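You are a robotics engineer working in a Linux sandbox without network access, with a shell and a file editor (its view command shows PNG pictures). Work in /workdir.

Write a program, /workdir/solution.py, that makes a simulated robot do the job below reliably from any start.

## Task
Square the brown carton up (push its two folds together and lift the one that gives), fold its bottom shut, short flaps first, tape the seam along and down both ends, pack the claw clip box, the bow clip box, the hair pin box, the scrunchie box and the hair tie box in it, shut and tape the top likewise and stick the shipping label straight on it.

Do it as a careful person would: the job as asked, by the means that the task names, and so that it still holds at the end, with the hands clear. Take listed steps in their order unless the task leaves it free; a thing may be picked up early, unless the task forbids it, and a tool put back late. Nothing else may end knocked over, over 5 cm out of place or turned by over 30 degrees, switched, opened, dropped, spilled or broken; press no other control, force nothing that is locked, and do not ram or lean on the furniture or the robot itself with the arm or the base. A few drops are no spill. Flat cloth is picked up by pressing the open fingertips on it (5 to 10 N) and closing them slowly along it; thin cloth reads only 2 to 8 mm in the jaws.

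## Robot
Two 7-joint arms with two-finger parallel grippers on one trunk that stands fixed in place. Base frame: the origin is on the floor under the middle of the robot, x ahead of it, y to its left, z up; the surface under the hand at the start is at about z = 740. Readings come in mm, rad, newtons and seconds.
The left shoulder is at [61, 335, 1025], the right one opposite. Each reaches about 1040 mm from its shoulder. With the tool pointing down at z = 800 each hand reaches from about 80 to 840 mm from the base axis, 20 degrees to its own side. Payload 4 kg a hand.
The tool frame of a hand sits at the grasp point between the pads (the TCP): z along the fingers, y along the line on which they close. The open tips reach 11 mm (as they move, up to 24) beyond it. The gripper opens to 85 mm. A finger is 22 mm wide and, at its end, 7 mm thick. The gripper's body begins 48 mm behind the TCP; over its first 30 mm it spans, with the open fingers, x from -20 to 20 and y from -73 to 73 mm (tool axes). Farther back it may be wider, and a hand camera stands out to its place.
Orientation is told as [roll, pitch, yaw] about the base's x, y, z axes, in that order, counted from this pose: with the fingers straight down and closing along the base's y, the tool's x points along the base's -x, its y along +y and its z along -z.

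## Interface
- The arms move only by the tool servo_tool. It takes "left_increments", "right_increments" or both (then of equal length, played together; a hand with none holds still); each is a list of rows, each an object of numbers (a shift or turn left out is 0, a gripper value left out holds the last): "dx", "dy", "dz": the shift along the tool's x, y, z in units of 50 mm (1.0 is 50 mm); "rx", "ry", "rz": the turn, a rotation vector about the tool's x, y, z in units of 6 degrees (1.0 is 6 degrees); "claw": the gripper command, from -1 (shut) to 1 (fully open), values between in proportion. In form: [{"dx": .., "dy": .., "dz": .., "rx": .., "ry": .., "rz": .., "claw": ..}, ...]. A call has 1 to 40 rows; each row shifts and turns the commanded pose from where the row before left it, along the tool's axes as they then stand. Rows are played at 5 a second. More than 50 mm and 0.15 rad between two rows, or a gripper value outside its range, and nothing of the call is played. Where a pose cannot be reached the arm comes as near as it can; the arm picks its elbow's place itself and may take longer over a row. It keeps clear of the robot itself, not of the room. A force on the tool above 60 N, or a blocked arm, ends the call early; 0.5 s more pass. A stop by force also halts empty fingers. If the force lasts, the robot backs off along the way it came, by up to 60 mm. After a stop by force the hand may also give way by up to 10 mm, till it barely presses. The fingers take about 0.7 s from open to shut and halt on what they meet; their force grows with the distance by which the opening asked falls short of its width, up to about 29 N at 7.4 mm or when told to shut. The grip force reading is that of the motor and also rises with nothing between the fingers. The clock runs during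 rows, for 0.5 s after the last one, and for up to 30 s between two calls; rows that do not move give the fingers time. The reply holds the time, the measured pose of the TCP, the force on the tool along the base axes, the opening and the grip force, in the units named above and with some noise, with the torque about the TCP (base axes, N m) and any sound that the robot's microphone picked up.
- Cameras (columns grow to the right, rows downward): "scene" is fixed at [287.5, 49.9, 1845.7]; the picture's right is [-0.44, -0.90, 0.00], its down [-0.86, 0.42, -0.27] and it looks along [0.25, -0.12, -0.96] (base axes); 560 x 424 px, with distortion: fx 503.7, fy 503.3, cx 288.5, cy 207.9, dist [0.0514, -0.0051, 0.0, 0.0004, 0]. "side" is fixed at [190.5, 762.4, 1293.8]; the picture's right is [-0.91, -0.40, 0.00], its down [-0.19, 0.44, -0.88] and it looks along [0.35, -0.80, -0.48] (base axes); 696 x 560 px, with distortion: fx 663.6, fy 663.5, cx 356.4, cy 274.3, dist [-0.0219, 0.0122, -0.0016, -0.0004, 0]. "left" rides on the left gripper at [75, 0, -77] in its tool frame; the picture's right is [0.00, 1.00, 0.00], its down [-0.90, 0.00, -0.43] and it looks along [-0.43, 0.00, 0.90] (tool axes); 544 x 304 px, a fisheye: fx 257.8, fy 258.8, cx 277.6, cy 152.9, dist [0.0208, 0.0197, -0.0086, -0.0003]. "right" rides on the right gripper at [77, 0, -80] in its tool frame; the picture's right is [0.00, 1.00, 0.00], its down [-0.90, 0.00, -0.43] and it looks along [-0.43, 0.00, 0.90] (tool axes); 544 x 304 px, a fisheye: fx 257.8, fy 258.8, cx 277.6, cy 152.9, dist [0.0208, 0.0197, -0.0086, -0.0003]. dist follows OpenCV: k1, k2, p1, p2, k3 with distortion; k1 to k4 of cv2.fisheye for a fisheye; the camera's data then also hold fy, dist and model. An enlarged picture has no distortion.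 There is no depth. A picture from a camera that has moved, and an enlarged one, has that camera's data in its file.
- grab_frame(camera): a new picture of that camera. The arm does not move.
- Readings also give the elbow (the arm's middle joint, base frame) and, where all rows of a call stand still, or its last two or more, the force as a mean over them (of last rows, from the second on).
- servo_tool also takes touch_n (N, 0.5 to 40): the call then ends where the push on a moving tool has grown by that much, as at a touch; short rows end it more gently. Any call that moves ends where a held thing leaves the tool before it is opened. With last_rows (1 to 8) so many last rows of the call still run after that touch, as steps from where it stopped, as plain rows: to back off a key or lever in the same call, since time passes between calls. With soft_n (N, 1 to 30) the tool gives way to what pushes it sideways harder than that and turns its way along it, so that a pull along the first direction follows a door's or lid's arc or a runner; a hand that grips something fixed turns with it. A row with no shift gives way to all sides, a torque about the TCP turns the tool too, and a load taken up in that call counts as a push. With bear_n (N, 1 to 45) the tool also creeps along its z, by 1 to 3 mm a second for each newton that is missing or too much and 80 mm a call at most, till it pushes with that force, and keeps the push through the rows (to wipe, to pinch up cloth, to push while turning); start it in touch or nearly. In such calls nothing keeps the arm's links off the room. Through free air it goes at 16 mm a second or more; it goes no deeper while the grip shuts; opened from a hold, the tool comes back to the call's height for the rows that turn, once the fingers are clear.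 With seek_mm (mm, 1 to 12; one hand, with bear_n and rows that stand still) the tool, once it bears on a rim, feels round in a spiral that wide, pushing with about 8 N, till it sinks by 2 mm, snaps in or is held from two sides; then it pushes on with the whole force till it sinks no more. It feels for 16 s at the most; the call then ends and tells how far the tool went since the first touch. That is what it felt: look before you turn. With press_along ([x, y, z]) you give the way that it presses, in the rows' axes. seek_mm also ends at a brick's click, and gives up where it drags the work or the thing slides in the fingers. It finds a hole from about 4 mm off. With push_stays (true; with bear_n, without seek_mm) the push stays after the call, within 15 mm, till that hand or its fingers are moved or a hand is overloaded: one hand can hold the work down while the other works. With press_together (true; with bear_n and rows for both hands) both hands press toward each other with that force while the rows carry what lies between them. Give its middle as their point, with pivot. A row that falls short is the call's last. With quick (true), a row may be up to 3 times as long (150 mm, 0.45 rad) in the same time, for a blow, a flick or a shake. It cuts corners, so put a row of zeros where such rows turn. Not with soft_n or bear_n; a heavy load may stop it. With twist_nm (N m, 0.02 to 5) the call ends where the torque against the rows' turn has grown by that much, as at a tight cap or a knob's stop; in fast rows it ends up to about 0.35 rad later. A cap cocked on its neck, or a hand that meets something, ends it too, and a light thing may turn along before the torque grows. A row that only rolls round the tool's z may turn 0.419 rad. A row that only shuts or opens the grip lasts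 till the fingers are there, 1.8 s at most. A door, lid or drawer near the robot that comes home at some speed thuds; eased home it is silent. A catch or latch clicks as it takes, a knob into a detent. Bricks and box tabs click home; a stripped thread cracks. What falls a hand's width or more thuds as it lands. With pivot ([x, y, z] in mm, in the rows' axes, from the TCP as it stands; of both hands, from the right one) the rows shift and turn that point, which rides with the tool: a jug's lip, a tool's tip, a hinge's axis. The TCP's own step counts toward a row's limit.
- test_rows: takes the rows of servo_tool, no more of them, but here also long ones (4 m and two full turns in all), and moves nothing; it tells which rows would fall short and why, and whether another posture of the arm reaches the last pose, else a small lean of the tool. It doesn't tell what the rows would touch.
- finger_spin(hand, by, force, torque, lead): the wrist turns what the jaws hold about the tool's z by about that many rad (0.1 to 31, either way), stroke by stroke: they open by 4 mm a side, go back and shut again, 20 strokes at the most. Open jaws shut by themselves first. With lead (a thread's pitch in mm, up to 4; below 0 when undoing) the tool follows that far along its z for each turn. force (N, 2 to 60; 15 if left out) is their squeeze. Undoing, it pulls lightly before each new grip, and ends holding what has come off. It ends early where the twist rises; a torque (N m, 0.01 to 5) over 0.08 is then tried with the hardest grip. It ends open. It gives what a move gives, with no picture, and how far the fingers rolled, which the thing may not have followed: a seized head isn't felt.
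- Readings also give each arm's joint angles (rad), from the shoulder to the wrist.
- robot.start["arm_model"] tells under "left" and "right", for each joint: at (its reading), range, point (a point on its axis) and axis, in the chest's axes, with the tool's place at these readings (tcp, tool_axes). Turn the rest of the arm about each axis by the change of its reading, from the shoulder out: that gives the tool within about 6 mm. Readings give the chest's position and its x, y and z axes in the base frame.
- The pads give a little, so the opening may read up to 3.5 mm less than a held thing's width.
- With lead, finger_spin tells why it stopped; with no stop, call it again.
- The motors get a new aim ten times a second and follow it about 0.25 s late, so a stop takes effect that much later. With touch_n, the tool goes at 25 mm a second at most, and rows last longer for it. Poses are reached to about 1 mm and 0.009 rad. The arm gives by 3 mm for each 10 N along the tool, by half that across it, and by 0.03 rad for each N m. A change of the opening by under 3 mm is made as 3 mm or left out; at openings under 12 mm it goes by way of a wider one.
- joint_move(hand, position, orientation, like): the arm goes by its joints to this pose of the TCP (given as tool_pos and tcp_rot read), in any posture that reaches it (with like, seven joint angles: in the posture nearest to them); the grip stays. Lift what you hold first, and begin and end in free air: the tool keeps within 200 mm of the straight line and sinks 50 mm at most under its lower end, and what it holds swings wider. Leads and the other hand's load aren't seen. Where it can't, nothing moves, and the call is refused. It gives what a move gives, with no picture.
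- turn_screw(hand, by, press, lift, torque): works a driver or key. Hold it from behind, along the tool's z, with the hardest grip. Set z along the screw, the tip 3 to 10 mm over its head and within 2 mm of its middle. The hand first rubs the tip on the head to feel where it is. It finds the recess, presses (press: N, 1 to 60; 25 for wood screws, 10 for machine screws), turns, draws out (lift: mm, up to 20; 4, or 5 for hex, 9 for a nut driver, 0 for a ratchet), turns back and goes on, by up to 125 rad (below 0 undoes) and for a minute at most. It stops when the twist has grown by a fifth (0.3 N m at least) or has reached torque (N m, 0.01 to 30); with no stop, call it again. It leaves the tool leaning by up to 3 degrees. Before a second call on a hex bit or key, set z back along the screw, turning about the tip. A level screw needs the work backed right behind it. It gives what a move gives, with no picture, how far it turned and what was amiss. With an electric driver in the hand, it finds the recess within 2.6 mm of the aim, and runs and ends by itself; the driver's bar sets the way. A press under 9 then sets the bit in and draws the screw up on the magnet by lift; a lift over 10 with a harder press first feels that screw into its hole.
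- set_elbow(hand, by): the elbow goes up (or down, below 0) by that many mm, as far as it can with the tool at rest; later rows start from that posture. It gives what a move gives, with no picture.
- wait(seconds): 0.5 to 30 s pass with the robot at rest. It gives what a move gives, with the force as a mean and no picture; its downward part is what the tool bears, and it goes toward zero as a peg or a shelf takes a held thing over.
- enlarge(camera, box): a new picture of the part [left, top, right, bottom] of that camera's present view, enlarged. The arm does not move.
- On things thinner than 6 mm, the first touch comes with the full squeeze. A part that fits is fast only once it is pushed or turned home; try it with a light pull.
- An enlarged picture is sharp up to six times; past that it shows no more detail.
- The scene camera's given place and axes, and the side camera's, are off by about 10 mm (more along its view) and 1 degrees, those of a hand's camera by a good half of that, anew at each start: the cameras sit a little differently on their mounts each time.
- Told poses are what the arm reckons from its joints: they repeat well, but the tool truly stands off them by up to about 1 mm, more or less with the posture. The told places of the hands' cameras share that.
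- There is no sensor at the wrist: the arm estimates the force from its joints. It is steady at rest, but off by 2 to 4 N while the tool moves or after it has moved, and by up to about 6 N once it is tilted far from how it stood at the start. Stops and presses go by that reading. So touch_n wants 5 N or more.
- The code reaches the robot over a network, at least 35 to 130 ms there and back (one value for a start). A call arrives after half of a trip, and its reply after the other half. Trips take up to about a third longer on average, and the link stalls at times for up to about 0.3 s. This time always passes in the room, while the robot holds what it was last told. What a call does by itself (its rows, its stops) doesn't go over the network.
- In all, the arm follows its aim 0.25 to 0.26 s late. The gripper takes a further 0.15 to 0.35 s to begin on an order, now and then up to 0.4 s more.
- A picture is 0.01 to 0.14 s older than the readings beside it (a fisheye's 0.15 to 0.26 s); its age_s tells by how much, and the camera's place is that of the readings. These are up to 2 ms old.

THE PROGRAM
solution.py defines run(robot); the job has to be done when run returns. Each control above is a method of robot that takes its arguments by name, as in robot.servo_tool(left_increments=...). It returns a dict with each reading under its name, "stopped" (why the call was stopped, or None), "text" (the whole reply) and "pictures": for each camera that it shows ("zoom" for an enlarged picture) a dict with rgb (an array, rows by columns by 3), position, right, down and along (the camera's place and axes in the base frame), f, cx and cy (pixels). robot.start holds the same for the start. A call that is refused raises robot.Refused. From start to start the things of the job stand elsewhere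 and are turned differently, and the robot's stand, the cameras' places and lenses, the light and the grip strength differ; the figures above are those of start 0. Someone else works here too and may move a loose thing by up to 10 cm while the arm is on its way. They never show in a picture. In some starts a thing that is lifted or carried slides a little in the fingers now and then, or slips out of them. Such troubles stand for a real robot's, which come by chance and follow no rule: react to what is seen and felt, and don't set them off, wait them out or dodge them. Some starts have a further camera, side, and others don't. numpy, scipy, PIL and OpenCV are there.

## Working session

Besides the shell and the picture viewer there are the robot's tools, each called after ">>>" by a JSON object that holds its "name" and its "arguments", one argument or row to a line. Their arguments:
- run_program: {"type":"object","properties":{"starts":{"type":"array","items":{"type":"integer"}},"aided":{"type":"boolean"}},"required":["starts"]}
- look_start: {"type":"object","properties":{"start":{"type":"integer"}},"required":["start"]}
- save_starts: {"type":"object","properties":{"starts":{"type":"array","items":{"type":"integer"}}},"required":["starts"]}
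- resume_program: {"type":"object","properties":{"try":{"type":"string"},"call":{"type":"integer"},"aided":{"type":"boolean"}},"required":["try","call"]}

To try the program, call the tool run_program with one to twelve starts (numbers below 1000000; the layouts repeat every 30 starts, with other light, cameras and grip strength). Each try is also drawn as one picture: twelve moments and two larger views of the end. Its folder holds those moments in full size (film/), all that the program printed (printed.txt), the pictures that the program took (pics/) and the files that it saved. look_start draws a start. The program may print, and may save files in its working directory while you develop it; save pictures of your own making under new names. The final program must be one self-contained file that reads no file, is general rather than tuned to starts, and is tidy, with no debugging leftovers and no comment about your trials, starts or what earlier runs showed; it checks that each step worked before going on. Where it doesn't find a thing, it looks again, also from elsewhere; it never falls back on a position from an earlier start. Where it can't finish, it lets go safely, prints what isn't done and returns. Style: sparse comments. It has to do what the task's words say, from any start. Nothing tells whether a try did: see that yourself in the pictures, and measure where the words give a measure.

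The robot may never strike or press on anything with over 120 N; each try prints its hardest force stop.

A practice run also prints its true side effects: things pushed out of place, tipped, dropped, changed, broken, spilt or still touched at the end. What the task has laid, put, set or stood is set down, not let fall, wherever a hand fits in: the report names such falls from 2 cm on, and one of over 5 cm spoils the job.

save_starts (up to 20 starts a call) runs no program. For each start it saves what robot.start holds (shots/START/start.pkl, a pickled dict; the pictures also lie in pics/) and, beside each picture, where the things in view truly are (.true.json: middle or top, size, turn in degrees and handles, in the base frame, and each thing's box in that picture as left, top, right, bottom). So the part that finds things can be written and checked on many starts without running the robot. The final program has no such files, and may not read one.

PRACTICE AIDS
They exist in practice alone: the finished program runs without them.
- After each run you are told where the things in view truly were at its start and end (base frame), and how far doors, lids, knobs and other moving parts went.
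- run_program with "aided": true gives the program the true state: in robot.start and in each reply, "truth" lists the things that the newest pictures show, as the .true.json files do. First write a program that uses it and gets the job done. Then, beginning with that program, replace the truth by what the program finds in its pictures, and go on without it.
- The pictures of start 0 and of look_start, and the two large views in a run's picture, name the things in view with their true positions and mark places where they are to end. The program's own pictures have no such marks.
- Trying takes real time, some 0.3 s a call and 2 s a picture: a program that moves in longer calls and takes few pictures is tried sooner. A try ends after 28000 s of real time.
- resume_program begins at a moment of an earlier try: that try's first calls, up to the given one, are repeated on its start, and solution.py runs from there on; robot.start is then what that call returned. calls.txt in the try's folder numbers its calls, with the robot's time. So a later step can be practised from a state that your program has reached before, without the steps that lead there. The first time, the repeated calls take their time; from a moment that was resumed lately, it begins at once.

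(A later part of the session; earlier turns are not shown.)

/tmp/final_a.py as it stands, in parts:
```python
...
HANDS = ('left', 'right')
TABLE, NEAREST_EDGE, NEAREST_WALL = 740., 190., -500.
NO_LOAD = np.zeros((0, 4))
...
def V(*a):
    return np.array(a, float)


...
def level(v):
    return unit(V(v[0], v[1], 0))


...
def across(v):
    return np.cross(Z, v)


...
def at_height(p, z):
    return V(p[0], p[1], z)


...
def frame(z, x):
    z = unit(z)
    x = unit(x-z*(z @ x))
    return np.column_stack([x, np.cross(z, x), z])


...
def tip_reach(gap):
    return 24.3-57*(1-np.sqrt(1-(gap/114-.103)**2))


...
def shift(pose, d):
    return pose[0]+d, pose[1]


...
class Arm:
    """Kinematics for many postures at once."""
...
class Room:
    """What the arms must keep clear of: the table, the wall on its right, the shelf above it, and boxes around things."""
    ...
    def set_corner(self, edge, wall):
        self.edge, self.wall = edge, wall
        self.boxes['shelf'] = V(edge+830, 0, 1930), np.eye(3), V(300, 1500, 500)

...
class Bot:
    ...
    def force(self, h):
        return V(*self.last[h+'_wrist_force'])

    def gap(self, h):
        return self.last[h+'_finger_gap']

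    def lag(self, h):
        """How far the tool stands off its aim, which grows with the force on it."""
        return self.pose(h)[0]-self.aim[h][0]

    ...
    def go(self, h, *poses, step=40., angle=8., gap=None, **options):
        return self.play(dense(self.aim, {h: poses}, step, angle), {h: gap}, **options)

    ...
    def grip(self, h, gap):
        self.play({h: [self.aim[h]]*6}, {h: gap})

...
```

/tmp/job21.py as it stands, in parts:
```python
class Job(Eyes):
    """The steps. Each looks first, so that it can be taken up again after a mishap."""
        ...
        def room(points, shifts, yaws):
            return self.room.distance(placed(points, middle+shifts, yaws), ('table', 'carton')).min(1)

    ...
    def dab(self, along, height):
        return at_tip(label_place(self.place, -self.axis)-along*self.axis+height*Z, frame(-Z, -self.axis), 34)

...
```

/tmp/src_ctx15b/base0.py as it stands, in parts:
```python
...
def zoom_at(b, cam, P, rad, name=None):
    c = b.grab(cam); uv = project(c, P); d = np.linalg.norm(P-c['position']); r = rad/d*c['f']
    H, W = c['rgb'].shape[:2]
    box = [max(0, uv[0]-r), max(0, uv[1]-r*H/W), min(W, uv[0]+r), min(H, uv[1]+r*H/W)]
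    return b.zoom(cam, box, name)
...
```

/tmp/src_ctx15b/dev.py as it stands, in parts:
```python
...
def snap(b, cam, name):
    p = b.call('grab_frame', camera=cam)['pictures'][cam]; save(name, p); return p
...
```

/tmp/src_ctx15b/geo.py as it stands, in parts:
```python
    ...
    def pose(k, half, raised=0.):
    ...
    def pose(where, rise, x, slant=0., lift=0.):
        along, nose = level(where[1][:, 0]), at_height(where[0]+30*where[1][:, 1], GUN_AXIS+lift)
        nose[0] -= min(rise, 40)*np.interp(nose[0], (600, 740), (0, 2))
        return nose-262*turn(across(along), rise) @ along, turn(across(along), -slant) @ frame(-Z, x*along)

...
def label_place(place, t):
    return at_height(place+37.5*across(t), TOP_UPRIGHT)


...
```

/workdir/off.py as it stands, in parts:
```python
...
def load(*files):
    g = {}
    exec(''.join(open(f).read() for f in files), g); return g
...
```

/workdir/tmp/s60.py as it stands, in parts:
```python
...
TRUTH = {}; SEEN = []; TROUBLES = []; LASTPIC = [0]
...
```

```bash
cd /workdir && cat src/core.py
```

```text
"""Squares up a flat carton, shuts and tapes its bottom, packs five boxes, shuts and tapes its top, and labels it.

Only the hand cameras are used. Lengths are in mm and angles in degrees; a pose is a place and a rotation matrix.
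"""
import re
from contextlib import contextmanager, suppress
from copy import copy

import cv2
import numpy as np
from scipy.spatial.distance import cdist
from scipy.spatial.transform import Rotation

DEG = np.pi/180
X, Y, Z = np.eye(3)
DOWN = np.diag([-1., 1., -1.])
HANDS = ('left', 'right')
TABLE, NEAREST_EDGE, NEAREST_WALL = 740., 190., -500.
NO_LOAD = np.zeros((0, 4))


class Failed(Exception):
    pass


class NoWay(Failed):
    pass


# Vectors and poses

def V(*a):
    return np.array(a, float)


def norm(v):
    return np.linalg.norm(v, axis=-1)


def unit(v):
    return v/norm(v)[..., None]


def level(v):
    return unit(V(v[0], v[1], 0))


def heading(deg):
    return V(np.cos(deg*DEG), np.sin(deg*DEG), 0)


def bearing(v):
    return np.arctan2(v[1], v[0])/DEG


def across(v):
    return np.cross(Z, v)


def wrap(deg, period=360):
    return (deg+period/2) % period-period/2


def at_height(p, z):
    return V(p[0], p[1], z)


def turn(axis, deg):
    return Rotation.from_rotvec(unit(axis)*deg*DEG).as_matrix()


def placed(points, places, yaws):
    """The points, turned and shifted to each of the places."""
    turns = Rotation.from_rotvec(np.outer(yaws*DEG, Z)).as_matrix()
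    return np.einsum('kij,...j->k...i', turns, points)+places.reshape(-1, *[1]*(points.ndim-1), 3)


def rotvec(R):
    return Rotation.from_matrix(R).as_rotvec()


def frame(z, x):
    z = unit(z)
    x = unit(x-z*(z @ x))
    return np.column_stack([x, np.cross(z, x), z])


def first_good(options, score, good=30):
    """The first option that scores well, or else the best."""
    scored = []
    for option in options:
        scored.append((score(option), option))
        if scored[-1][0] >= good:
            return option
    return max(scored, key=lambda s: s[0])[1]


def balls_at(poses, balls):
    return np.array([np.c_[p+balls[:, :3] @ R.T, balls[:, 3]] for p, R in poses])


def tip_reach(gap):
    return 24.3-57*(1-np.sqrt(1-(gap/114-.103)**2))


def at_tip(tip, R, gap=0.):
    return tip-R[:, 2]*tip_reach(gap), R


def shift(pose, d):
    return pose[0]+d, pose[1]


def steps_between(a, b, step, angle):
    return max(1, int(np.ceil(max(norm(b[0]-a[0])/step, norm(rotvec(a[1].T @ b[1]))/DEG/angle)-1e-6)))


def line(a, b, n):
    w = rotvec(a[1].T @ b[1])
    return [(a[0]+(b[0]-a[0])*k/n, a[1] @ Rotation.from_rotvec(w*k/n).as_matrix()) for k in range(1, n+1)]


def dense(start, ways, step=40., angle=8.):
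    """Fills in rows between the given poses, equally many for each hand."""
    out = {h: [] for h in ways}
    for k in range(max(map(len, ways.values()))):
        ends = {h: (out[h][-1] if out[h] else start[h], w[min(k, len(w)-1)]) for h, w in ways.items()}
        n = max(steps_between(*e, step, angle) for e in ends.values())
        for h, e in ends.items():
            out[h] += line(*e, n)
    return out


# Moving the arms

class Arm:
    """Kinematics for many postures at once."""
    WRIST = V((0, 0, -309, 58), (0, 0, -215, 50))
    RADII = V(58, 60, 52, 52, 58, 50, 48)
    HAND = V((-10, 0, -108, 47), (0, 42, -65, 30), (0, -42, -65, 30), (84, 0, -102, 21), (58, 0, -157, 35))

    def __init__(self, start, hand):
        m = start['arm_model'][hand]
        origin, axes = V(*start['chest position']), np.array(start['chest axes']).T
        self.zero = V(*m['at'])
        self.low, self.high = np.array(m['range']).T
        self.points = np.array(m['point']) @ axes.T+origin
        self.axes = unit(np.array(m['axis'])) @ axes.T
        self.tcp, self.tool = axes @ m['tcp']+origin, axes @ np.array(m['tool_axes']).T
        self.cross = np.array([np.cross(a, np.eye(3)).T for a in self.axes])
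        self.shoulder = self.points[1]
        self.load, self.gap, self.bend = NO_LOAD, 85., 0

    def forward(self, Q):
        d = (Q-self.zero)[:, :, None, None]
        turns = np.eye(3)+np.sin(d)*self.cross+(1-np.cos(d))*(self.cross @ self.cross)
        R, t = np.tile(np.eye(3), (len(Q), 1, 1)), np.zeros((len(Q), 3))
        P, A = [], []
        for i in range(7):
            P.append(R @ self.points[i]+t)
            A.append(R @ self.axes[i])
            R = R @ turns[:, i]
            t = P[-1]-R @ self.points[i]
        return R @ self.tcp+t, R @ self.tool, np.stack(P, 1), np.stack(A, 1)

    def motion(self, Q):
        """The tool's pose, and how it moves with each joint."""
        p, R, P, A = self.forward(Q)
        return p, R, np.concatenate([np.cross(A, p[:, None]-P)/300, A], 2)

    def solve(self, Q, pose, rounds):
        """Moves the joints as little as possible, as the arm's own control does."""
        for k in range(rounds+1):
            p, R, Jt = self.motion(Q)
            e = np.c_[(pose[0]-p)/300, rotvec(pose[1] @ R.transpose(0, 2, 1))]
            if k == rounds:
                return Q, norm(e)
            dq = (Jt @ np.linalg.solve(Jt.transpose(0, 2, 1) @ Jt+1e-3*np.eye(6), e[..., None]))[..., 0]
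            dq *= np.minimum(1, .4/(np.abs(dq).max(1, keepdims=True)+1e-9))
            Q = np.clip(Q+dq, self.low, self.high)

    def comfort(self, Q):
        """The margin from the joints' ends, from singular postures, and from a straight or wrongly bent wrist."""
        ends, agility = np.minimum(Q-self.low, self.high-Q).min(1), np.linalg.svd(self.motion(Q)[2], compute_uv=False)[:, -1]
        return np.minimum.reduce([250*ends, 400*agility-25, 12+70*np.abs(Q[:, 5])*(self.bend*Q[:, 5] >= 0)])

    def elbow(self, joints):
        return self.forward(joints[None])[2][0, 3]

    def hand(self):
        return np.r_[[(0, 0, 0, 22+.35*self.gap)], self.HAND, self.load]

    def balls(self, Q):
        """Middles and radii of balls that cover the links, the fingertips, the hand and its load."""
        p, R, P, _ = self.forward(Q)
        shoulder, elbow, wrist, flange = P[:, 1], P[:, 3], P[:, 5], P[:, 6]
        links = np.stack([.4*shoulder+.6*elbow, elbow, (2*elbow+wrist)/3, (elbow+2*wrist)/3, wrist, (wrist+flange)/2, flange], 1)
        hand = self.hand()
        return np.concatenate([links, p[:, None]+hand[:, :3] @ R.transpose(0, 2, 1)], 1), np.r_[self.RADII, hand[:, 3]]


class Room:
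    """What the arms must keep clear of: the table, the wall on its right, the shelf above it, and boxes around things."""

    def __init__(self):
        self.boxes = {}
        self.put('pole', V(-35, 0, 0), 0, (80, 80, 1200))
        self.set_corner(NEAREST_EDGE, NEAREST_WALL)

    def set_corner(self, edge, wall):
        self.edge, self.wall = edge, wall
        self.boxes['shelf'] = V(edge+830, 0, 1930), np.eye(3), V(300, 1500, 500)

    def put(self, name, middle, yaw, size):
        self.boxes[name] = at_height(middle, TABLE), turn(Z, yaw), V(size[0]/2, size[1]/2, size[2])

    def drop(self, thing):
        self.boxes = {name: box for name, box in self.boxes.items() if name.split()[0] != thing}

    def distance(self, P, skip=()):
        d = P[..., 1]-self.wall
        if 'table' not in skip:
            d = np.minimum(d, P[..., 2]-TABLE)
        for name, (middle, R, half) in self.boxes.items():
            if name.split()[0] not in skip:
                o = np.abs((P-middle) @ R)-half
                d = np.minimum(d, norm(np.maximum(o, 0))+np.minimum(o.max(-1), 0))
        return d


class Bot:
    """Moves the arms along poses, clear of the room and of each other."""

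    def __init__(self, robot):
        self.robot, self.last = robot, robot.start
        self.arm = {h: Arm(robot.start, h) for h in HANDS}
        self.room = Room()
        self.random = np.random.default_rng(0)
        self.aim = {h: self.pose(h) for h in HANDS}
        self.heard, self.carrying, self.reserved = '', set(), NO_LOAD

    def call(self, name, **args):
        try:
            reply = getattr(self.robot, name)(**args)
        except self.robot.Refused as reason:
            raise Failed(str(reason))
        if 'left_tool_pos' in reply:
            self.last = reply
            for h in HANDS:
                self.arm[h].gap = self.gap(h)
        self.room.wall += 15*('right upper arm leant' in reply['text'])
        self.heard += ' '.join(row for row in reply['text'].split('\n') if row.startswith('heard'))
        return reply

    def pose(self, h):
        return V(*self.last[h+'_tool_pos']), Rotation.from_euler('xyz', self.last[h+'_tcp_rot']).as_matrix() @ DOWN

    def joints(self, h):
        return V(*self.last[h+'_joint angles'])

    def force(self, h):
        return V(*self.last[h+'_wrist_force'])

    def gap(self, h):
        return self.last[h+'_finger_gap']

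    def lag(self, h):
        """How far the tool stands off its aim, which grows with the force on it."""
        return self.pose(h)[0]-self.aim[h][0]

    def wait(self, seconds):
        self.call('wait', seconds=seconds)

    def rows(self, h, path, gap):
        rows, (p, R) = [], self.aim[h]
        for q, S in path:
            values = np.r_[R.T @ (q-p)/50, rotvec(R.T @ S)/DEG/6]
            rows.append(dict(zip(('dx', 'dy', 'dz', 'rx', 'ry', 'rz'), values.tolist())))
            p, R = q, S
        if gap is not None:
            rows[0]['claw'] = float(np.clip(gap/42.5-1, -1, 1))
        return rows

    def rows_off_wall(self, path, least=90):
        """How many rows surely leave the right elbow clear of the wall."""
        arm, Q = self.arm['right'], self.joints('right')[None]
        for k, pose in enumerate(path):
            before, Q = Q, arm.solve(Q, pose, 2)[0]
            least += 30*norm(Q-before)[0]
            if arm.elbow(Q[0])[1] < self.room.wall+least:
                return k
        return len(path)

    def mind_wall(self, path):
        """Raises the elbow where it nears the wall; tells how many rows may be played."""
        if self.rows_off_wall(path[:4]) < len(path[:4]):
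            self.call('set_elbow', hand='right', by=300)
            if not self.rows_off_wall(path[:1], 70):
                raise Failed('the right elbow would meet the wall')
        return max(1, self.rows_off_wall(path))

    def free_elbow(self):
        """Takes a right elbow that has come too near the wall off it, by the joints."""
        arm, here = self.arm['right'], self.joints('right')
        if arm.elbow(here)[1] < self.room.wall+75:
            goals = np.clip(here+self.random.normal(0, .15, (400, 7)), arm.low+.15, arm.high-.15)
            free = np.mean([self.clearance('right', Q, None, False) for Q in np.linspace(here, goals, 5)[1:]], 0)
            self.jump('right', goals[np.argmax(free+np.minimum(arm.balls(goals)[0][:, 1, 1], self.room.wall+140))])

    def play(self, paths, gaps, **options):
        """Plays the rows; tells whether an expected touch ended them."""
        done, total = 0, len(next(iter(paths.values())))
        while done < total:
            n = min(40, total-done)
            if 'right' in paths:
                n = self.mind_wall(paths['right'][done:done+n])
            part = {h: p[done:done+n] for h, p in paths.items()}
            increments = {h+'_increments': self.rows(h, p, gaps.get(h)) for h, p in part.items()}
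            reply = self.call('servo_tool', **increments, **options)
            done += n
            short = [row for row in reply['text'].split('\n') if 'out of reach' in row]
            trouble = reply['stopped'] or (short and short[0])
            if not trouble:
                self.aim.update({h: p[-1] for h, p in part.items()})
                continue
            # A stop takes the push out of both arms.
            idle = {h: self.aim[h] for h in HANDS if h not in paths}
            self.aim = {h: self.pose(h) for h in HANDS}
            if 'as much as was asked' in trouble:
                return True
            if 'left the tool' not in trouble or any(h+' hand' in trouble for h in self.carrying):
                raise Failed(trouble)
            for h, aim in idle.items():
                self.go(h, aim)
            row = done-n+int(re.search(r'\d+', trouble)[0])
            return self.play(dense(self.aim, {h: p[row-1:] for h, p in paths.items()}), gaps, **options)
        return False

    def go(self, h, *poses, step=40., angle=8., gap=None, **options):
        return self.play(dense(self.aim, {h: poses}, step, angle), {h: gap}, **options)

    def both(self, *pairs, step=40., angle=8., **options):
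        ways = {h: [pair[i] for pair in pairs] for i, h in enumerate(HANDS)}
        return self.play(dense(self.aim, ways, step, angle), {}, **options)

    def nudge(self, h, d, **options):
        return self.go(h, shift(self.aim[h], d), **options)

    def grip(self, h, gap):
        self.play({h: [self.aim[h]]*6}, {h: gap})

    @contextmanager
    def kept_free(self, balls):
        """Reserves these balls for the other arm's work."""
        self.reserved = balls
        try:
            yield
        finally:
            self.reserved = NO_LOAD

    def clearance(self, h, Q, touch, alone):
        """With touch, the hand is at work: it may meet the table and the things named."""
        B, r = self.arm[h].balls(Q)
        free = self.room.distance(B)-r
        if touch is not None:
            free[:, 5:7] = self.room.distance(B[:, 5:7], touch)-r[5:7]
            free[:, 7] = 1e3
            free[:, 8:] = self.room.distance(B[:, 8:], ('table', *touch))-r[8:]+15
            apart = (cdist(B.reshape(-1, 3), self.reserved[:, :3])-self.reserved[:, 3]).min(1, initial=1e3).reshape(free.shape)
            free = np.minimum(free, apart-r+15*(np.arange(len(r)) > 6))
        free[:, 1] = np.minimum(free[:, 1], B[:, 1, 1]-self.room.wall-85)
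        for side, arm in self.arm.items():
            trunk = np.linspace(at_height(arm.shoulder, 700), arm.shoulder, 6)
            free[:, 3:] = np.minimum(free[:, 3:], norm(B[:, 3:, None]-trunk).min(2)-r[3:]-55)
            if side != h and not alone:
                other, radii = arm.balls(self.joints(side)[None])
                free = np.minimum(free, (norm(B[:, :, None]-other[0])-radii).min(2)-r+15)
        return free.min(1)

    def hand_room(self, poses):
        """How near the gripper comes to anything but the table and the carton."""
        B = balls_at(poses, Arm.HAND)
        return (self.room.distance(B[..., :3], ('table', 'carton'))-B[..., 3]).min()

    def follow(self, h, Q, start, route, touch=None, alone=False):
        """Where each posture ends on this route, and its least margin on the way."""
        arm, margin = self.arm[h], np.full(len(Q), 1e3)
        for pose in dense({h: start}, {h: route}, 50, 10)[h]:
            Q, miss = arm.solve(Q, pose, 3)
            margin = np.minimum.reduce([margin, arm.comfort(Q), self.clearance(h, Q, touch, alone), 100-miss*2e4])
        return Q, margin

    def sweep(self, h, joints, route, balls=None):
        """The balls that the arm passes through on this route."""
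        arm, Q, passed = self.arm[h], joints[None], []
        for pose in dense({h: route[0]}, {h: route}, 50, 10)[h]:
            Q = arm.solve(Q, pose, 3)[0]
            middles, radii = arm.balls(Q)
            passed.append(np.c_[middles[0], radii][:balls])
        return np.concatenate(passed)

    def postures(self, h, route, touch, alone):
        seeds = self.random.uniform((-1.8, 0, -2, .5, -2.8, -1.9, -2.9), (1.8, 1.9, 2, 2.4, 2.8, 1.9, 2.9), (128, 7))
        seeds[0] = self.joints(h)
        Q, miss = self.arm[h].solve(seeds, route[0], 25)
        Q = Q[np.argsort(miss)[:max(1, np.sum(miss < 2e-3))]]
        return Q, self.follow(h, Q, route[0], route, touch, alone)[1]

    def ease(self, h, route, touch=('carton',), alone=True):
        """The margin that the best posture keeps on this route."""
        return self.postures(h, route, touch, alone)[1].max()

    def directly(self, h, route, touch=('carton',), alone=False):
        """The margin kept by going to the route in a straight line and along it."""
        q, there = self.follow(h, self.joints(h)[None], self.aim[h], route[:1])
        return min(there[0]+10, self.follow(h, q, route[0], route, touch, alone)[1][0])

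    def choose(self, h, routes, touch=('carton',)):
        """A route that the arm can take as it stands, or else the easiest."""
        route = first_good(routes, lambda r: self.directly(h, r, touch), 25)
        return route if self.directly(h, route, touch) >= 25 else first_good(routes, lambda r: self.ease(h, r, touch, False))

    def ladder(self, h, pose):
        """Poses above this one, from the lowest in which the hand is well clear of all things down to itself."""
        poses, balls = [], self.arm[h].hand()
        for z in range(0, 181, 30):
            poses.insert(0, shift(pose, z*Z))
            if (self.room.distance(poses[0][0]+balls[:, :3] @ pose[1].T)-balls[:, 3]).min() > 45:
                break
        return poses

    def stage(self, h, route, gap=None, touch=('carton',), alone=False):
        """Goes to the route's first pose, in a posture that is good for all of it."""
        first, pace = route[0], dict(step=25, angle=5) if len(self.arm[h].load) else {}
        best = self.directly(h, route, touch, alone)
        if best < 25:
            here = self.joints(h)[None]
            risen = first_good(self.ladder(h, self.aim[h]), lambda p: self.follow(h, here, self.aim[h], [p], touch)[1][0], 5)
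            self.go(h, risen, **pace)
            enough = min(25, self.ease(h, route, touch, alone)-8)
            route = [first_good(self.ladder(h, first), lambda p: self.ease(h, [p]+route, touch, alone), enough)]+route
            best = self.change_posture(h, route, touch, alone)
        self.go(h, route[0], first, gap=gap, **pace)
        return best

    def change_posture(self, h, route, touch, alone):
        for _ in range(8):
            best = self.directly(h, route, touch, alone)
            if best >= 25:
                return best
            Q, margin = first_good((self.postures(h, route, touch, alone) for _ in range(4)), lambda found: found[1].max(), 10)
            margin = np.minimum(margin, self.clearance(h, Q, None, False)+10)
            if best > np.clip(margin.max()-7, -10, 18):
                return best
            if margin.max() > -10:
                self.swing(h, Q[margin > min(margin.max()-4, 32)])
        raise NoWay(f'the {h} arm has no clear way')

    def swing(self, h, goals):
        """Goes by the joints to one of these postures, in legs so short that the arm keeps to the planned way."""
        arm, here = self.arm[h], self.joints(h)
        goals = goals[self.random.integers(len(goals), size=400)]
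        astray = self.random.normal(0, np.linspace(0, .6, 400)[:, None], goals.shape)
        via = np.clip((here+goals)/2+astray, arm.low+.3, arm.high-.3)
        free = V(*[self.clearance(h, Q, None, False) for Q in np.r_[np.linspace(here, via, 16), np.linspace(via, goals, 16)]])
        lengths = np.abs([via-here, goals-via]).max(2)
        flips_load = (np.minimum(via[:, 5]*here[5], goals[:, 5]*here[5]) < .4*abs(here[5]))*(len(arm.load) > 0)
        i = np.argmin(lengths.sum(0)*(1+20*np.exp(-free/20).mean(0))+2*(np.abs(goals[:, 5]) > 1.75)+6*flips_load)
        if free[:, i].min() < min(0, free[0, i], free[-1, i])-8:
            return
        for a, b, length in zip((here, via[i]), (via[i], goals[i]), lengths[:, i]):
            for posture in np.linspace(a, b, int(length)+2)[1:]:
                if not self.jump(h, posture):
                    return

    def stage_both(self, pairs, gap):
        """Each arm leaves room for the other's elbow."""
        routes = {h: [pair[i] for pair in pairs] for i, h in enumerate(HANDS)}
        Q, margin = self.postures('right', routes['right'], ('carton',), True)
        inward = V(*[self.arm['right'].elbow(joints)[1]+330 for joints in Q])
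        joints = Q[np.argmax(np.minimum(margin, 30)-.03*np.abs(inward))]
        for h, other in (HANDS, HANDS[::-1]):
            with self.kept_free(self.sweep(other, joints, routes[other], 3)-(0, 0, 0, 25)):
                self.stage(h, routes[h], gap, alone=True)
            joints = self.joints(h)

    def ease_both(self, pairs):
        return min(self.ease(h, [pair[i] for pair in pairs]) for i, h in enumerate(HANDS))

    def resting_place(self, h):
        return V(430, 330 if h == 'left' else max(-400, self.room.wall+215), 1110)

    def park(self, h, gap=None):
        poses = [(self.resting_place(h), frame(-Z, heading(yaw))) for yaw in (0, 60, -60, 120, -120)]
        self.stage(h, [max(poses, key=lambda pose: min(self.directly(h, [pose]), 40))], gap)
        if abs(self.arm[h].elbow(self.joints(h))[1]) < 270:
            self.call('set_elbow', hand=h, by=300)

    def jump(self, h, posture):
        (place,), (R,), *_ = self.arm[h].forward(posture[None])
        angles = Rotation.from_matrix(R @ DOWN.T).as_euler('xyz')
        try:
            reply = self.call('joint_move', hand=h, position=place.tolist(), orientation=angles.tolist(), like=posture.tolist())
        except Failed:
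            return False
        self.aim[h] = self.pose(h)
        if reply['stopped']:
            raise Failed(reply['stopped'])
        return np.abs(self.joints(h)-posture).max() < .4
```

```bash
cd /workdir && cat src/dev.py | head -80; grep -n "def confirm" -A16 src/see.py; cat exp/lab.py | head -40; grep -n "TOP_UPRIGHT" src/*.py
```

```text
import pickle, time
np.set_printoptions(precision=1, suppress=True, linewidth=200)
TRUTH = {}; SEEN = []; TROUBLES = []; LASTPIC = [0]
import builtins
def print(*a, **k):
    with open('log.txt', 'a') as f: builtins.print(*a, **k, file=f)
    if re.match(r'\w+: ', str(a[0])): TROUBLES.append(a[0])
    if str(a[0]).startswith(('Not done', 'RESULT', 'The ')): builtins.print(*a, **k)
_call = Bot.call
def _dev_call(self, name, **a):
    aim, Q = self.aim['right'], self.joints('right')[None]
    try: r = _call(self, name, **a)
    except Failed as e: print('    REFUSED', name, a.get('hand'), str(e)[:230], np.round(a.get('position', 0)), np.round(a.get('like', 0), 2), 'from', np.round(self.pose(a.get('hand', 'left'))[0]), self.joints(a.get('hand', 'left'))); raise
    if name == 'joint_move' and np.abs(self.joints(a['hand'])-a['like']).max() > .25: print('    OTHER POSTURE', a['hand'], self.joints(a['hand']), np.round(a['like'], 2))
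    for l in r['text'].split('\n'):
        if 'leant' in l or 'thud' in l: print('    NOTE', l[:150], 't=%.0f' % r.get('t', 0))
    if name == 'joint_move': print('    jm', a['hand'][0], np.round(a['position']), np.round(a['like'], 1))
    if name == 'servo_tool' and 'right_increments' in a and not r['stopped']:
        p, R = aim; P = Q; moved = 0
        for row in a['right_increments']:
            p, R = p+R @ V(row['dx'], row['dy'], row['dz'])*50, R @ Rotation.from_rotvec(V(row['rx'], row['ry'], row['rz'])*6*DEG).as_matrix()
            N = self.arm['right'].solve(P, (p, R), 2)[0]; moved += norm(N-P)[0]; P = N
        open('elbow.txt', 'a').write('%.0f %.2f %.0f %.0f %.0f\n' % (r['t'], moved, self.arm['right'].balls(P)[0][0, 1, 1], r['right_elbow'][1], self.room.wall))
    if name == 'grab_frame': LASTPIC[0] = r['pictures'][a['camera']]
    for t in r.get('truth', []): TRUTH[t['name']] = t
    SEEN[:] = [t['name'] for t in r.get('truth', [])]
    if name == "set_elbow": print("    set_elbow")
    if r.get('stopped') and ('left the tool' not in r['stopped'] or 'thud' in r['text']): print('    STOP', r['stopped'][:80], 't=%.0f' % r['t'], r['left_wrist_force'], r['right_wrist_force'])
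    return r
Bot.call = _dev_call
_stage = Bot.stage
def _dev_stage(self, h, poses, *a, **k):
    m = _stage(self, h, poses, *a, **k)
    if m < 10: print("    stage", h, "margin %.0f" % m)
    return m
Bot.stage = _dev_stage
_go = Bot.go
def _dev_go(self, h, *a, **k):
    r = _go(self, h, *a, **k)
    if sys._getframe(1).f_code.co_name == 'run_tape' and k.get('step', 9) < 5 and h == 'left':
        F = frame(Z, -self.axis); print('      go', I(self.lag(h) @ F), I(self.force(h) @ F), I(self.force('right') @ F), self.heard.count('rip'), 'snap' in self.heard)
    return r
Bot.go = _dev_go
def save(name, p):
    cv2.imwrite(name+'.png', p['rgb'][:, :, ::-1]); pickle.dump(p, open(name+'.pkl', 'wb'))
def snap(b, cam, name):
    p = b.call('grab_frame', camera=cam)['pictures'][cam]; save(name, p); return p
def zoom_at(b, cam, P, rad, name):
    c = b.call('grab_frame', camera=cam)['pictures'][cam]; uv = project(c, P); r = rad/norm(P-c['position'])*c['f']; H, W = c['rgb'].shape[:2]
    box = [max(0, uv[0]-r), max(0, uv[1]-r*H/W), min(W, uv[0]+r), min(H, uv[1]+r*H/W)]
    try: save(name, b.call('enlarge', camera=cam, box=[int(v) for v in box])['pictures']['zoom'])
    except b.robot.Refused: save(name, c)
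def state(b, tag='', look=True):
    if look: b.call('grab_frame', camera='scene')
    s = tag+' t=%.0f' % b.last['t']
    for h in HANDS: s += ' %s%s' % (h[0], str(np.round(b.force(h)).astype(int).tolist()).replace(' ', ''))
    s += ' '+' '.join(''.join(w[0] for w in n.split()[2:])+'=%.0f' % t['now'] for n, t in sorted(TRUTH.items()) if 'now' in t and n in SEEN and abs(t['now']) > .9)
    if 'brown carton' in SEEN:
        c = TRUTH['brown carton']; s += ' | c%s y%.0f t%.0f' % (str([int(v) for v in c['centre']]).replace(' ', ''), c['yaw'], c['tilt'])
    print(s)
47:    def confirm(self, name, place, fitted):
48-        found, agree = fitted
49-        if agree < .7 or norm((found[0]-place)[:2]) > 11:
50-            raise Failed(f'the {name} is not where it was')
51-
52-    # The first look round
53-
54-    def calibrate(self, h):
55-        side = 1 if h == 'left' else -1
56-
57-        def look(target, tilt, distance, up):
58-            target = at_height(target+self.random.normal(0, 15, 3), TABLE)
59-            return self.look(h, target, tilt-Z, distance, [heading(side*(up+d)) for d in (0, 30, -30)])
60-
61-        def settle(error, margin):
62-            for view in views:
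63-                view.settle(error, wood, margin)
--
135:    def confirm_carton(self, *hands):
136-        views = [self.view(h) for h in hands]
137-        self.confirm('carton', self.place, fit_carton(views, self.place, self.axis, self.roll, self.shear, self.flaps))
138-
139-    def seam_is_taped(self):
140-        self.see_carton()
141-        t, g, middle = -self.axis, across(self.axis), at_height(self.place, self.top())
142-        shows = [np.quantile(stands_out(self.views[0], middle+np.outer(range(-90, 91, 15), t), g), .2)]
143-        for h, n in (('left', t), ('right', -t)):
144-            end = middle+LONG/2*n
145-            view = self.look(h, end-20*Z, -.83*n-Z, 220, [n, across(n), -across(n)])
146-            shows.append(stands_out(view, end-np.outer((20, 30), Z), g).min())
147-        return min(shows) > .17 and self.flaps[2:].min() > 75
148-
149-    # The gun
150-
151-    def note_gun(self, roller, axes):
--
190:    def confirm_box(self, name, box):
191-        """A fallen box may rest on the tray's rim, which it takes two views to tell."""
192-        views = [self.view('right'), self.views[0]]
193-        self.confirm(name, box[0], best_fit(fit_box(views[:n], name, box, spread) for n, spread in ((1, ON_TABLE), (2, TUMBLED))))
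194-
195-    def is_packed(self, name):
196-        self.see_carton('right')
197-        found = patches(chart(self.views[:1], TABLE+50, name) > .5)
198-        spots = [np.abs((middle-self.place) @ frame(Z, self.axis)) for area, middle, *_ in found if area > 700]
199-        return any(a < LONG/2 and b < SHORT/2 for a, b, _ in spots)
200-
201-    def note_label(self, middle, axes):
202-        self.label = middle, axes
203-        self.room.put('feeder', middle+60*axes[:, 0], bearing(axes[:, 0]), (110, 100, 106))
204-
205-    def see_label(self):
206-        self.note_label(*self.find('label', 'left', lambda views: best_fit(search_label(views), .88),
_g2 = Bot.go
def _go2(self, h, *a, **k):
    r = _g2(self, h, *a, **k)
    if sys._getframe(1).f_code.co_name in ('take_label', 'stick_label') and SHOT[0] < 11:
        SHOT[0] += 1; p, R = self.pose('left'); zoom_at(self, 'side' if 'side' in CAMS else 'scene', p+40*R[:, 2], 110, 'l%02d' % SHOT[0]); b = TRUTH['shipping label']
        print('   label', SHOT[0], h, 'yaw to tool %.0f' % wrap(b['yaw']+90-bearing(R[:, 2])), I((V(*b['centre'])-p) @ R), b['tilt'], I(self.force('left')), self.gap('left'), self.last['left_grip_force'])
    return r
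Bot.go = _go2
src/eyes.py:13:        return TOP_UPSIDE_DOWN if self.roll == 90 else TOP_UPRIGHT
src/geo.py:6:TOP_UPSIDE_DOWN, TOP_UPRIGHT = TABLE+FLAP+HIGH+1, TABLE+HIGH
src/geo.py:222:    return at_height(place+37.5*across(t), TOP_UPRIGHT)
src/job.py:211:        tops = TOP_UPSIDE_DOWN, TOP_UPRIGHT
src/see.py:15:        return TOP_UPSIDE_DOWN if self.roll == 90 else TOP_UPRIGHT
```

```bash
cd /workdir && sed -n 1,12p src/geo.py && cat > exp/lb1.py <<'EOF'
def print(*a): builtins.print(*a)
def run(robot):
    b = Job.__new__(Job); b.robot = robot; b.last = robot.start
    d = pickle.load(open('/workdir/start0/start.pkl', 'rb')) if 0 else None
    st = dict(ARMSTART)
    b.arm = {h: Arm(st, h) for h in HANDS}; b.room = Room(); b.room.set_corner(250, -900); b.heard = ''; b.carrying = set(); b.reserved = NO_LOAD
    b.aim = {h: b.pose(h) for h in HANDS}
    p, R = b.pose('right'); t = level(R[:, 0]); b.axis = -t
    tip = p+R[:, 2]*tip_reach(34); b.place = at_height(tip-70*t-37.5*across(t), TABLE)
    F = frame(Z, t); L = label_place(b.place, t)
    def show(tag):
        SHOT[0] += 1
        zoom_at(b, 'scene', L, 120, 'l%02d' % SHOT[0]); snap(b, 'left', 'h%02d' % SHOT[0]); snap(b, 'right', 'r%02d' % SHOT[0]); q = TRUTH['shipping label']
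        print(tag, 'label', (V(*q['centre'])-L) @ F, q['tilt'], 'L', b.force('left') @ F, b.lag('left') @ F, b.gap('left'), 'R', b.force('right') @ F, b.lag('right') @ F, b.gap('right'), b.heard)
    low = b.aim['left']; out = shift(low, -35*low[1][:, 2])
    show('low'); print({k: (v['centre'], v.get('now')) for k, v in TRUTH.items() if 'top' in k}, b.place)
    b.go('right', b.dab(38, 60), b.dab(38, 15)); show('over')
    b.go('right', b.dab(38, -4), step=4); show('38')
    b.go('right', b.dab(38, 5), b.dab(22, 5), b.dab(22, -4), step=4); show('22')
    b.grip('left', 14); show('open')
    b.go('left', out, step=5); show('out')
    b.go('left', shift(out, 90*Z)); show('up')
EOF
python3 - <<'EOF'
import pickle,glob
f=sorted(glob.glob('/workdir/shots/*/start.pkl'))[0]
d=pickle.load(open(f,'rb'))
open('/workdir/exp/lb1.py','a').write('ARMSTART = %r\n'%{k:d[k] for k in ('arm_model','chest position','chest axes')})
EOF
python3 build.py real add=exp/lb1.py
```

```text
# The things' sizes, and the hands' ways for each piece of work

LONG, SHORT, HIGH, FLAP, FLAT = 213.5, 153.5, 95., 73., 357.
TOP_UPSIDE_DOWN, TOP_UPRIGHT = TABLE+FLAP+HIGH+1, TABLE+HIGH
GUN_AXIS, LABEL_HEIGHT, TRAY_FLOOR = TABLE+29, TABLE+75, TABLE+4
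BOXES = {'claw clip box': V(85, 46, 34), 'bow clip box': V(80, 50, 26), 'hair pin box': V(70, 36, 20),
         'scrunchie box': V(54, 54, 34), 'hair tie box': V(75, 40, 28)}
# Two stacks in the middle, clear of the short flaps' swing: how far aside, at what height, and whether held by its length.
PACKING = {'claw clip box': (-27, TABLE+4), 'bow clip box': (-28, TABLE+38), 'hair pin box': (38, TABLE+7.5, True),
           'scrunchie box': (42, TABLE+27.5), 'hair tie box': (-4, TABLE+64)}
```

>>> {"name": "resume_program", "arguments": {
  "try": "095_start330",
  "call": 724,
  "aided": true
}}

```text
start 330: the program ran to its end; ended at 1524 s after 34 calls; force stops 0; side effects: ct tray was pushed out of place; ct label is still touched; picture: runs/096_start330/film.png
truly, at the start (base frame, mm): brown carton middle [535.0, -15.0, 742.0], turned -103.0 degrees; claw clip box middle [573.0, -518.0, 761.0], turned 158.0 degrees; brown carton inside top [496.0, -6.0, 818.0], turned -103.0 degrees; bow clip box middle [484.0, -477.0, 757.0], turned 153.0 degrees; hair pin box middle [604.0, -458.0, 754.0], turned 154.0 degrees; scrunchie box middle [521.0, -379.0, 761.0], turned 160.0 degrees; hair tie box middle [628.0, -398.0, 758.0], turned 157.0 degrees; shipping label middle [596.0, 381.0, 815.0], turned -107.0 degrees; brown carton left bottom flap middle [464.0, 32.0, 748.0], turned to 0.0 degrees (shut 90.0, open 0.0); brown carton front bottom flap middle [453.0, 4.0, 742.0], turned to 0.0 degrees (shut 90.0, open 0.0); brown carton left wall middle [542.0, 14.0, 748.0], turned to 2.0 degrees (shut 90.0, open 0.0); brown carton left top flap middle [619.0, -4.0, 748.0], turned to 0.0 degrees (shut 90.0, open 0.0); blue tape gun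 middle [596.0, 210.0, 769.0], turned -3.0 degrees; brown carton front top flap middle [616.0, -34.0, 742.0], turned to 0.0 degrees (shut 90.0, open 0.0); white order tray middle [556.0, -438.0, 747.0], turned 156.0 degrees; brown carton back bottom flap middle [419.0, -142.0, 751.0], turned to 0.0 degrees (shut 90.0, open 0.0)
truly, at the end (base frame, mm): brown carton middle [594.0, -321.0, 787.0], turned -138.0 degrees; claw clip box middle [562.0, -286.0, 777.0], turned -48.0 degrees; brown carton inside top [543.0, -264.0, 748.0], turned -138.0 degrees; bow clip box middle [518.0, -240.0, 776.0], turned -48.0 degrees; hair pin box middle [641.0, -517.0, 754.0], turned 142.0 degrees; scrunchie box middle [576.0, -423.0, 761.0], turned 148.0 degrees; hair tie box middle [677.0, -464.0, 758.0], turned 145.0 degrees; shipping label middle [421.0, -100.0, 921.0], turned -50.0 degrees; brown carton back top flap middle [477.0, -197.0, 867.0], turned to -25.8 degrees (shut 90.0, open 0.0); brown carton back wall middle [488.0, -209.0, 787.0], turned to 92.0 degrees (shut 90.0, open 0.0); brown carton left top flap middle [622.0, -193.0, 867.0], turned to -1.5 degrees (shut 90.0, open 0.0); brown carton left wall middle [621.0, -194.0, 787.0], turned to 88.0 degrees (shut 90.0, open 0.0); brown carton back bottom flap middle [514.0, -238.0, 742.0], turned to 90.0 degrees (shut 90.0, open 0.0); brown carton left bottom flap middle [593.0, -220.0, 745.0], turned to 89.7 degrees (shut 90.0, open 0.0); brown carton right top flap middle [462.0, -336.0, 867.0], turned to 1.1 degrees (shut 90.0, open 0.0); brown carton right bottom flap middle [489.0, -310.0, 748.0], turned to 93.0 degrees (shut 90.0, open 0.0)
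truly, parts that move: brown carton left bottom flap turns from 90 (shut) to 0 (open) degrees: 0 at the start, 0 to 145.5 on the way, 89.7 at the end; brown carton front bottom flap turns from 90 (shut) to 0 (open) degrees: 0 at the start, 0 to 90.3 on the way, 90 at the end; brown carton left wall turns from 90 (shut) to 0 (open) degrees: 2 at the start, 2 to 91.3 on the way, 88 at the end; brown carton left top flap turns from 90 (shut) to 0 (open) degrees: 0 at the start, -4.1 to 1.5 on the way, -1.5 at the end; brown carton front top flap turns from 90 (shut) to 0 (open) degrees: 0 at the start, -59.7 to 0.9 on the way, -30.9 at the end; brown carton back bottom flap turns from 90 (shut) to 0 (open) degrees: 0 at the start, 0 to 90.4 on the way, 90 at the end; brown carton back wall turns from 90 (shut) to 0 (open) degrees: 178 at the start, 48 to 178 on the way, 92 at the end; brown carton right bottom flap turns from 90 (shut) to 0 (open) degrees: -0 at the start, -0 to 158.9 on the way, 93 at the end
low label [-5.2 -1.4  3. ] 35 L [-0.4 -1.2 -0.2] [0. 0. 0.] 0.5 R [-0.2  1.5  2.7] [0. 0. 0.] 34.5 
{'brown carton back top flap': ([477.0, -197.0, 867.0], -25.8), 'brown carton left top flap': ([622.0, -193.0, 867.0], -1.5), 'brown carton right top flap': ([462.0, -336.0, 867.0], 1.1)} [496.8 -98.9 740. ]
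over label [-4.4 -0.8  3. ] 35 L [-0.2 -0.9  0.1] [ 0.1 -0.   0.2] 0.5 R [0.2 0.5 0.4] [ 0.2  0.1 -0.4] 34.5 
38 label [-4.4 -0.8  3. ] 35 L [-0.3 -1.   0. ] [0.2 0.  0.2] 0.5 R [-0.3  0.1  2.4] [ 0.9 -0.5  0.4] 34.5 
22 label [-4.4 -0.8  3. ] 35 L [-0.2 -0.6 -0.1] [ 0.1 -0.   0.2] 0.5 R [-0.1  0.8  1.8] [ 0.9 -0.6  0.3] 34.5 
open label [-20.9   4.2 -16. ] 64 L [-0.2 -0.6 -1. ] [ 0.1 -0.   0.2] 14.0 R [-0.1  0.8  1.9] [ 0.8 -0.6  0.6] 34.5 
out label [-47.8  22.6  -4. ] 64 L [ 0.2  0.8 -1.1] [-0.2 -0.3 -0.1] 14.0 R [-0.2  0.9  1.8] [ 0.8 -0.6  0.6] 34.5 
up label [-47.1  21.8  86. ] 63 L [ 0.1 -0.   0.9] [-0.5 -1.3 -0.6] 14.0 R [-0.   0.9  1.8] [ 0.8 -0.6  0.6] 34.5
```

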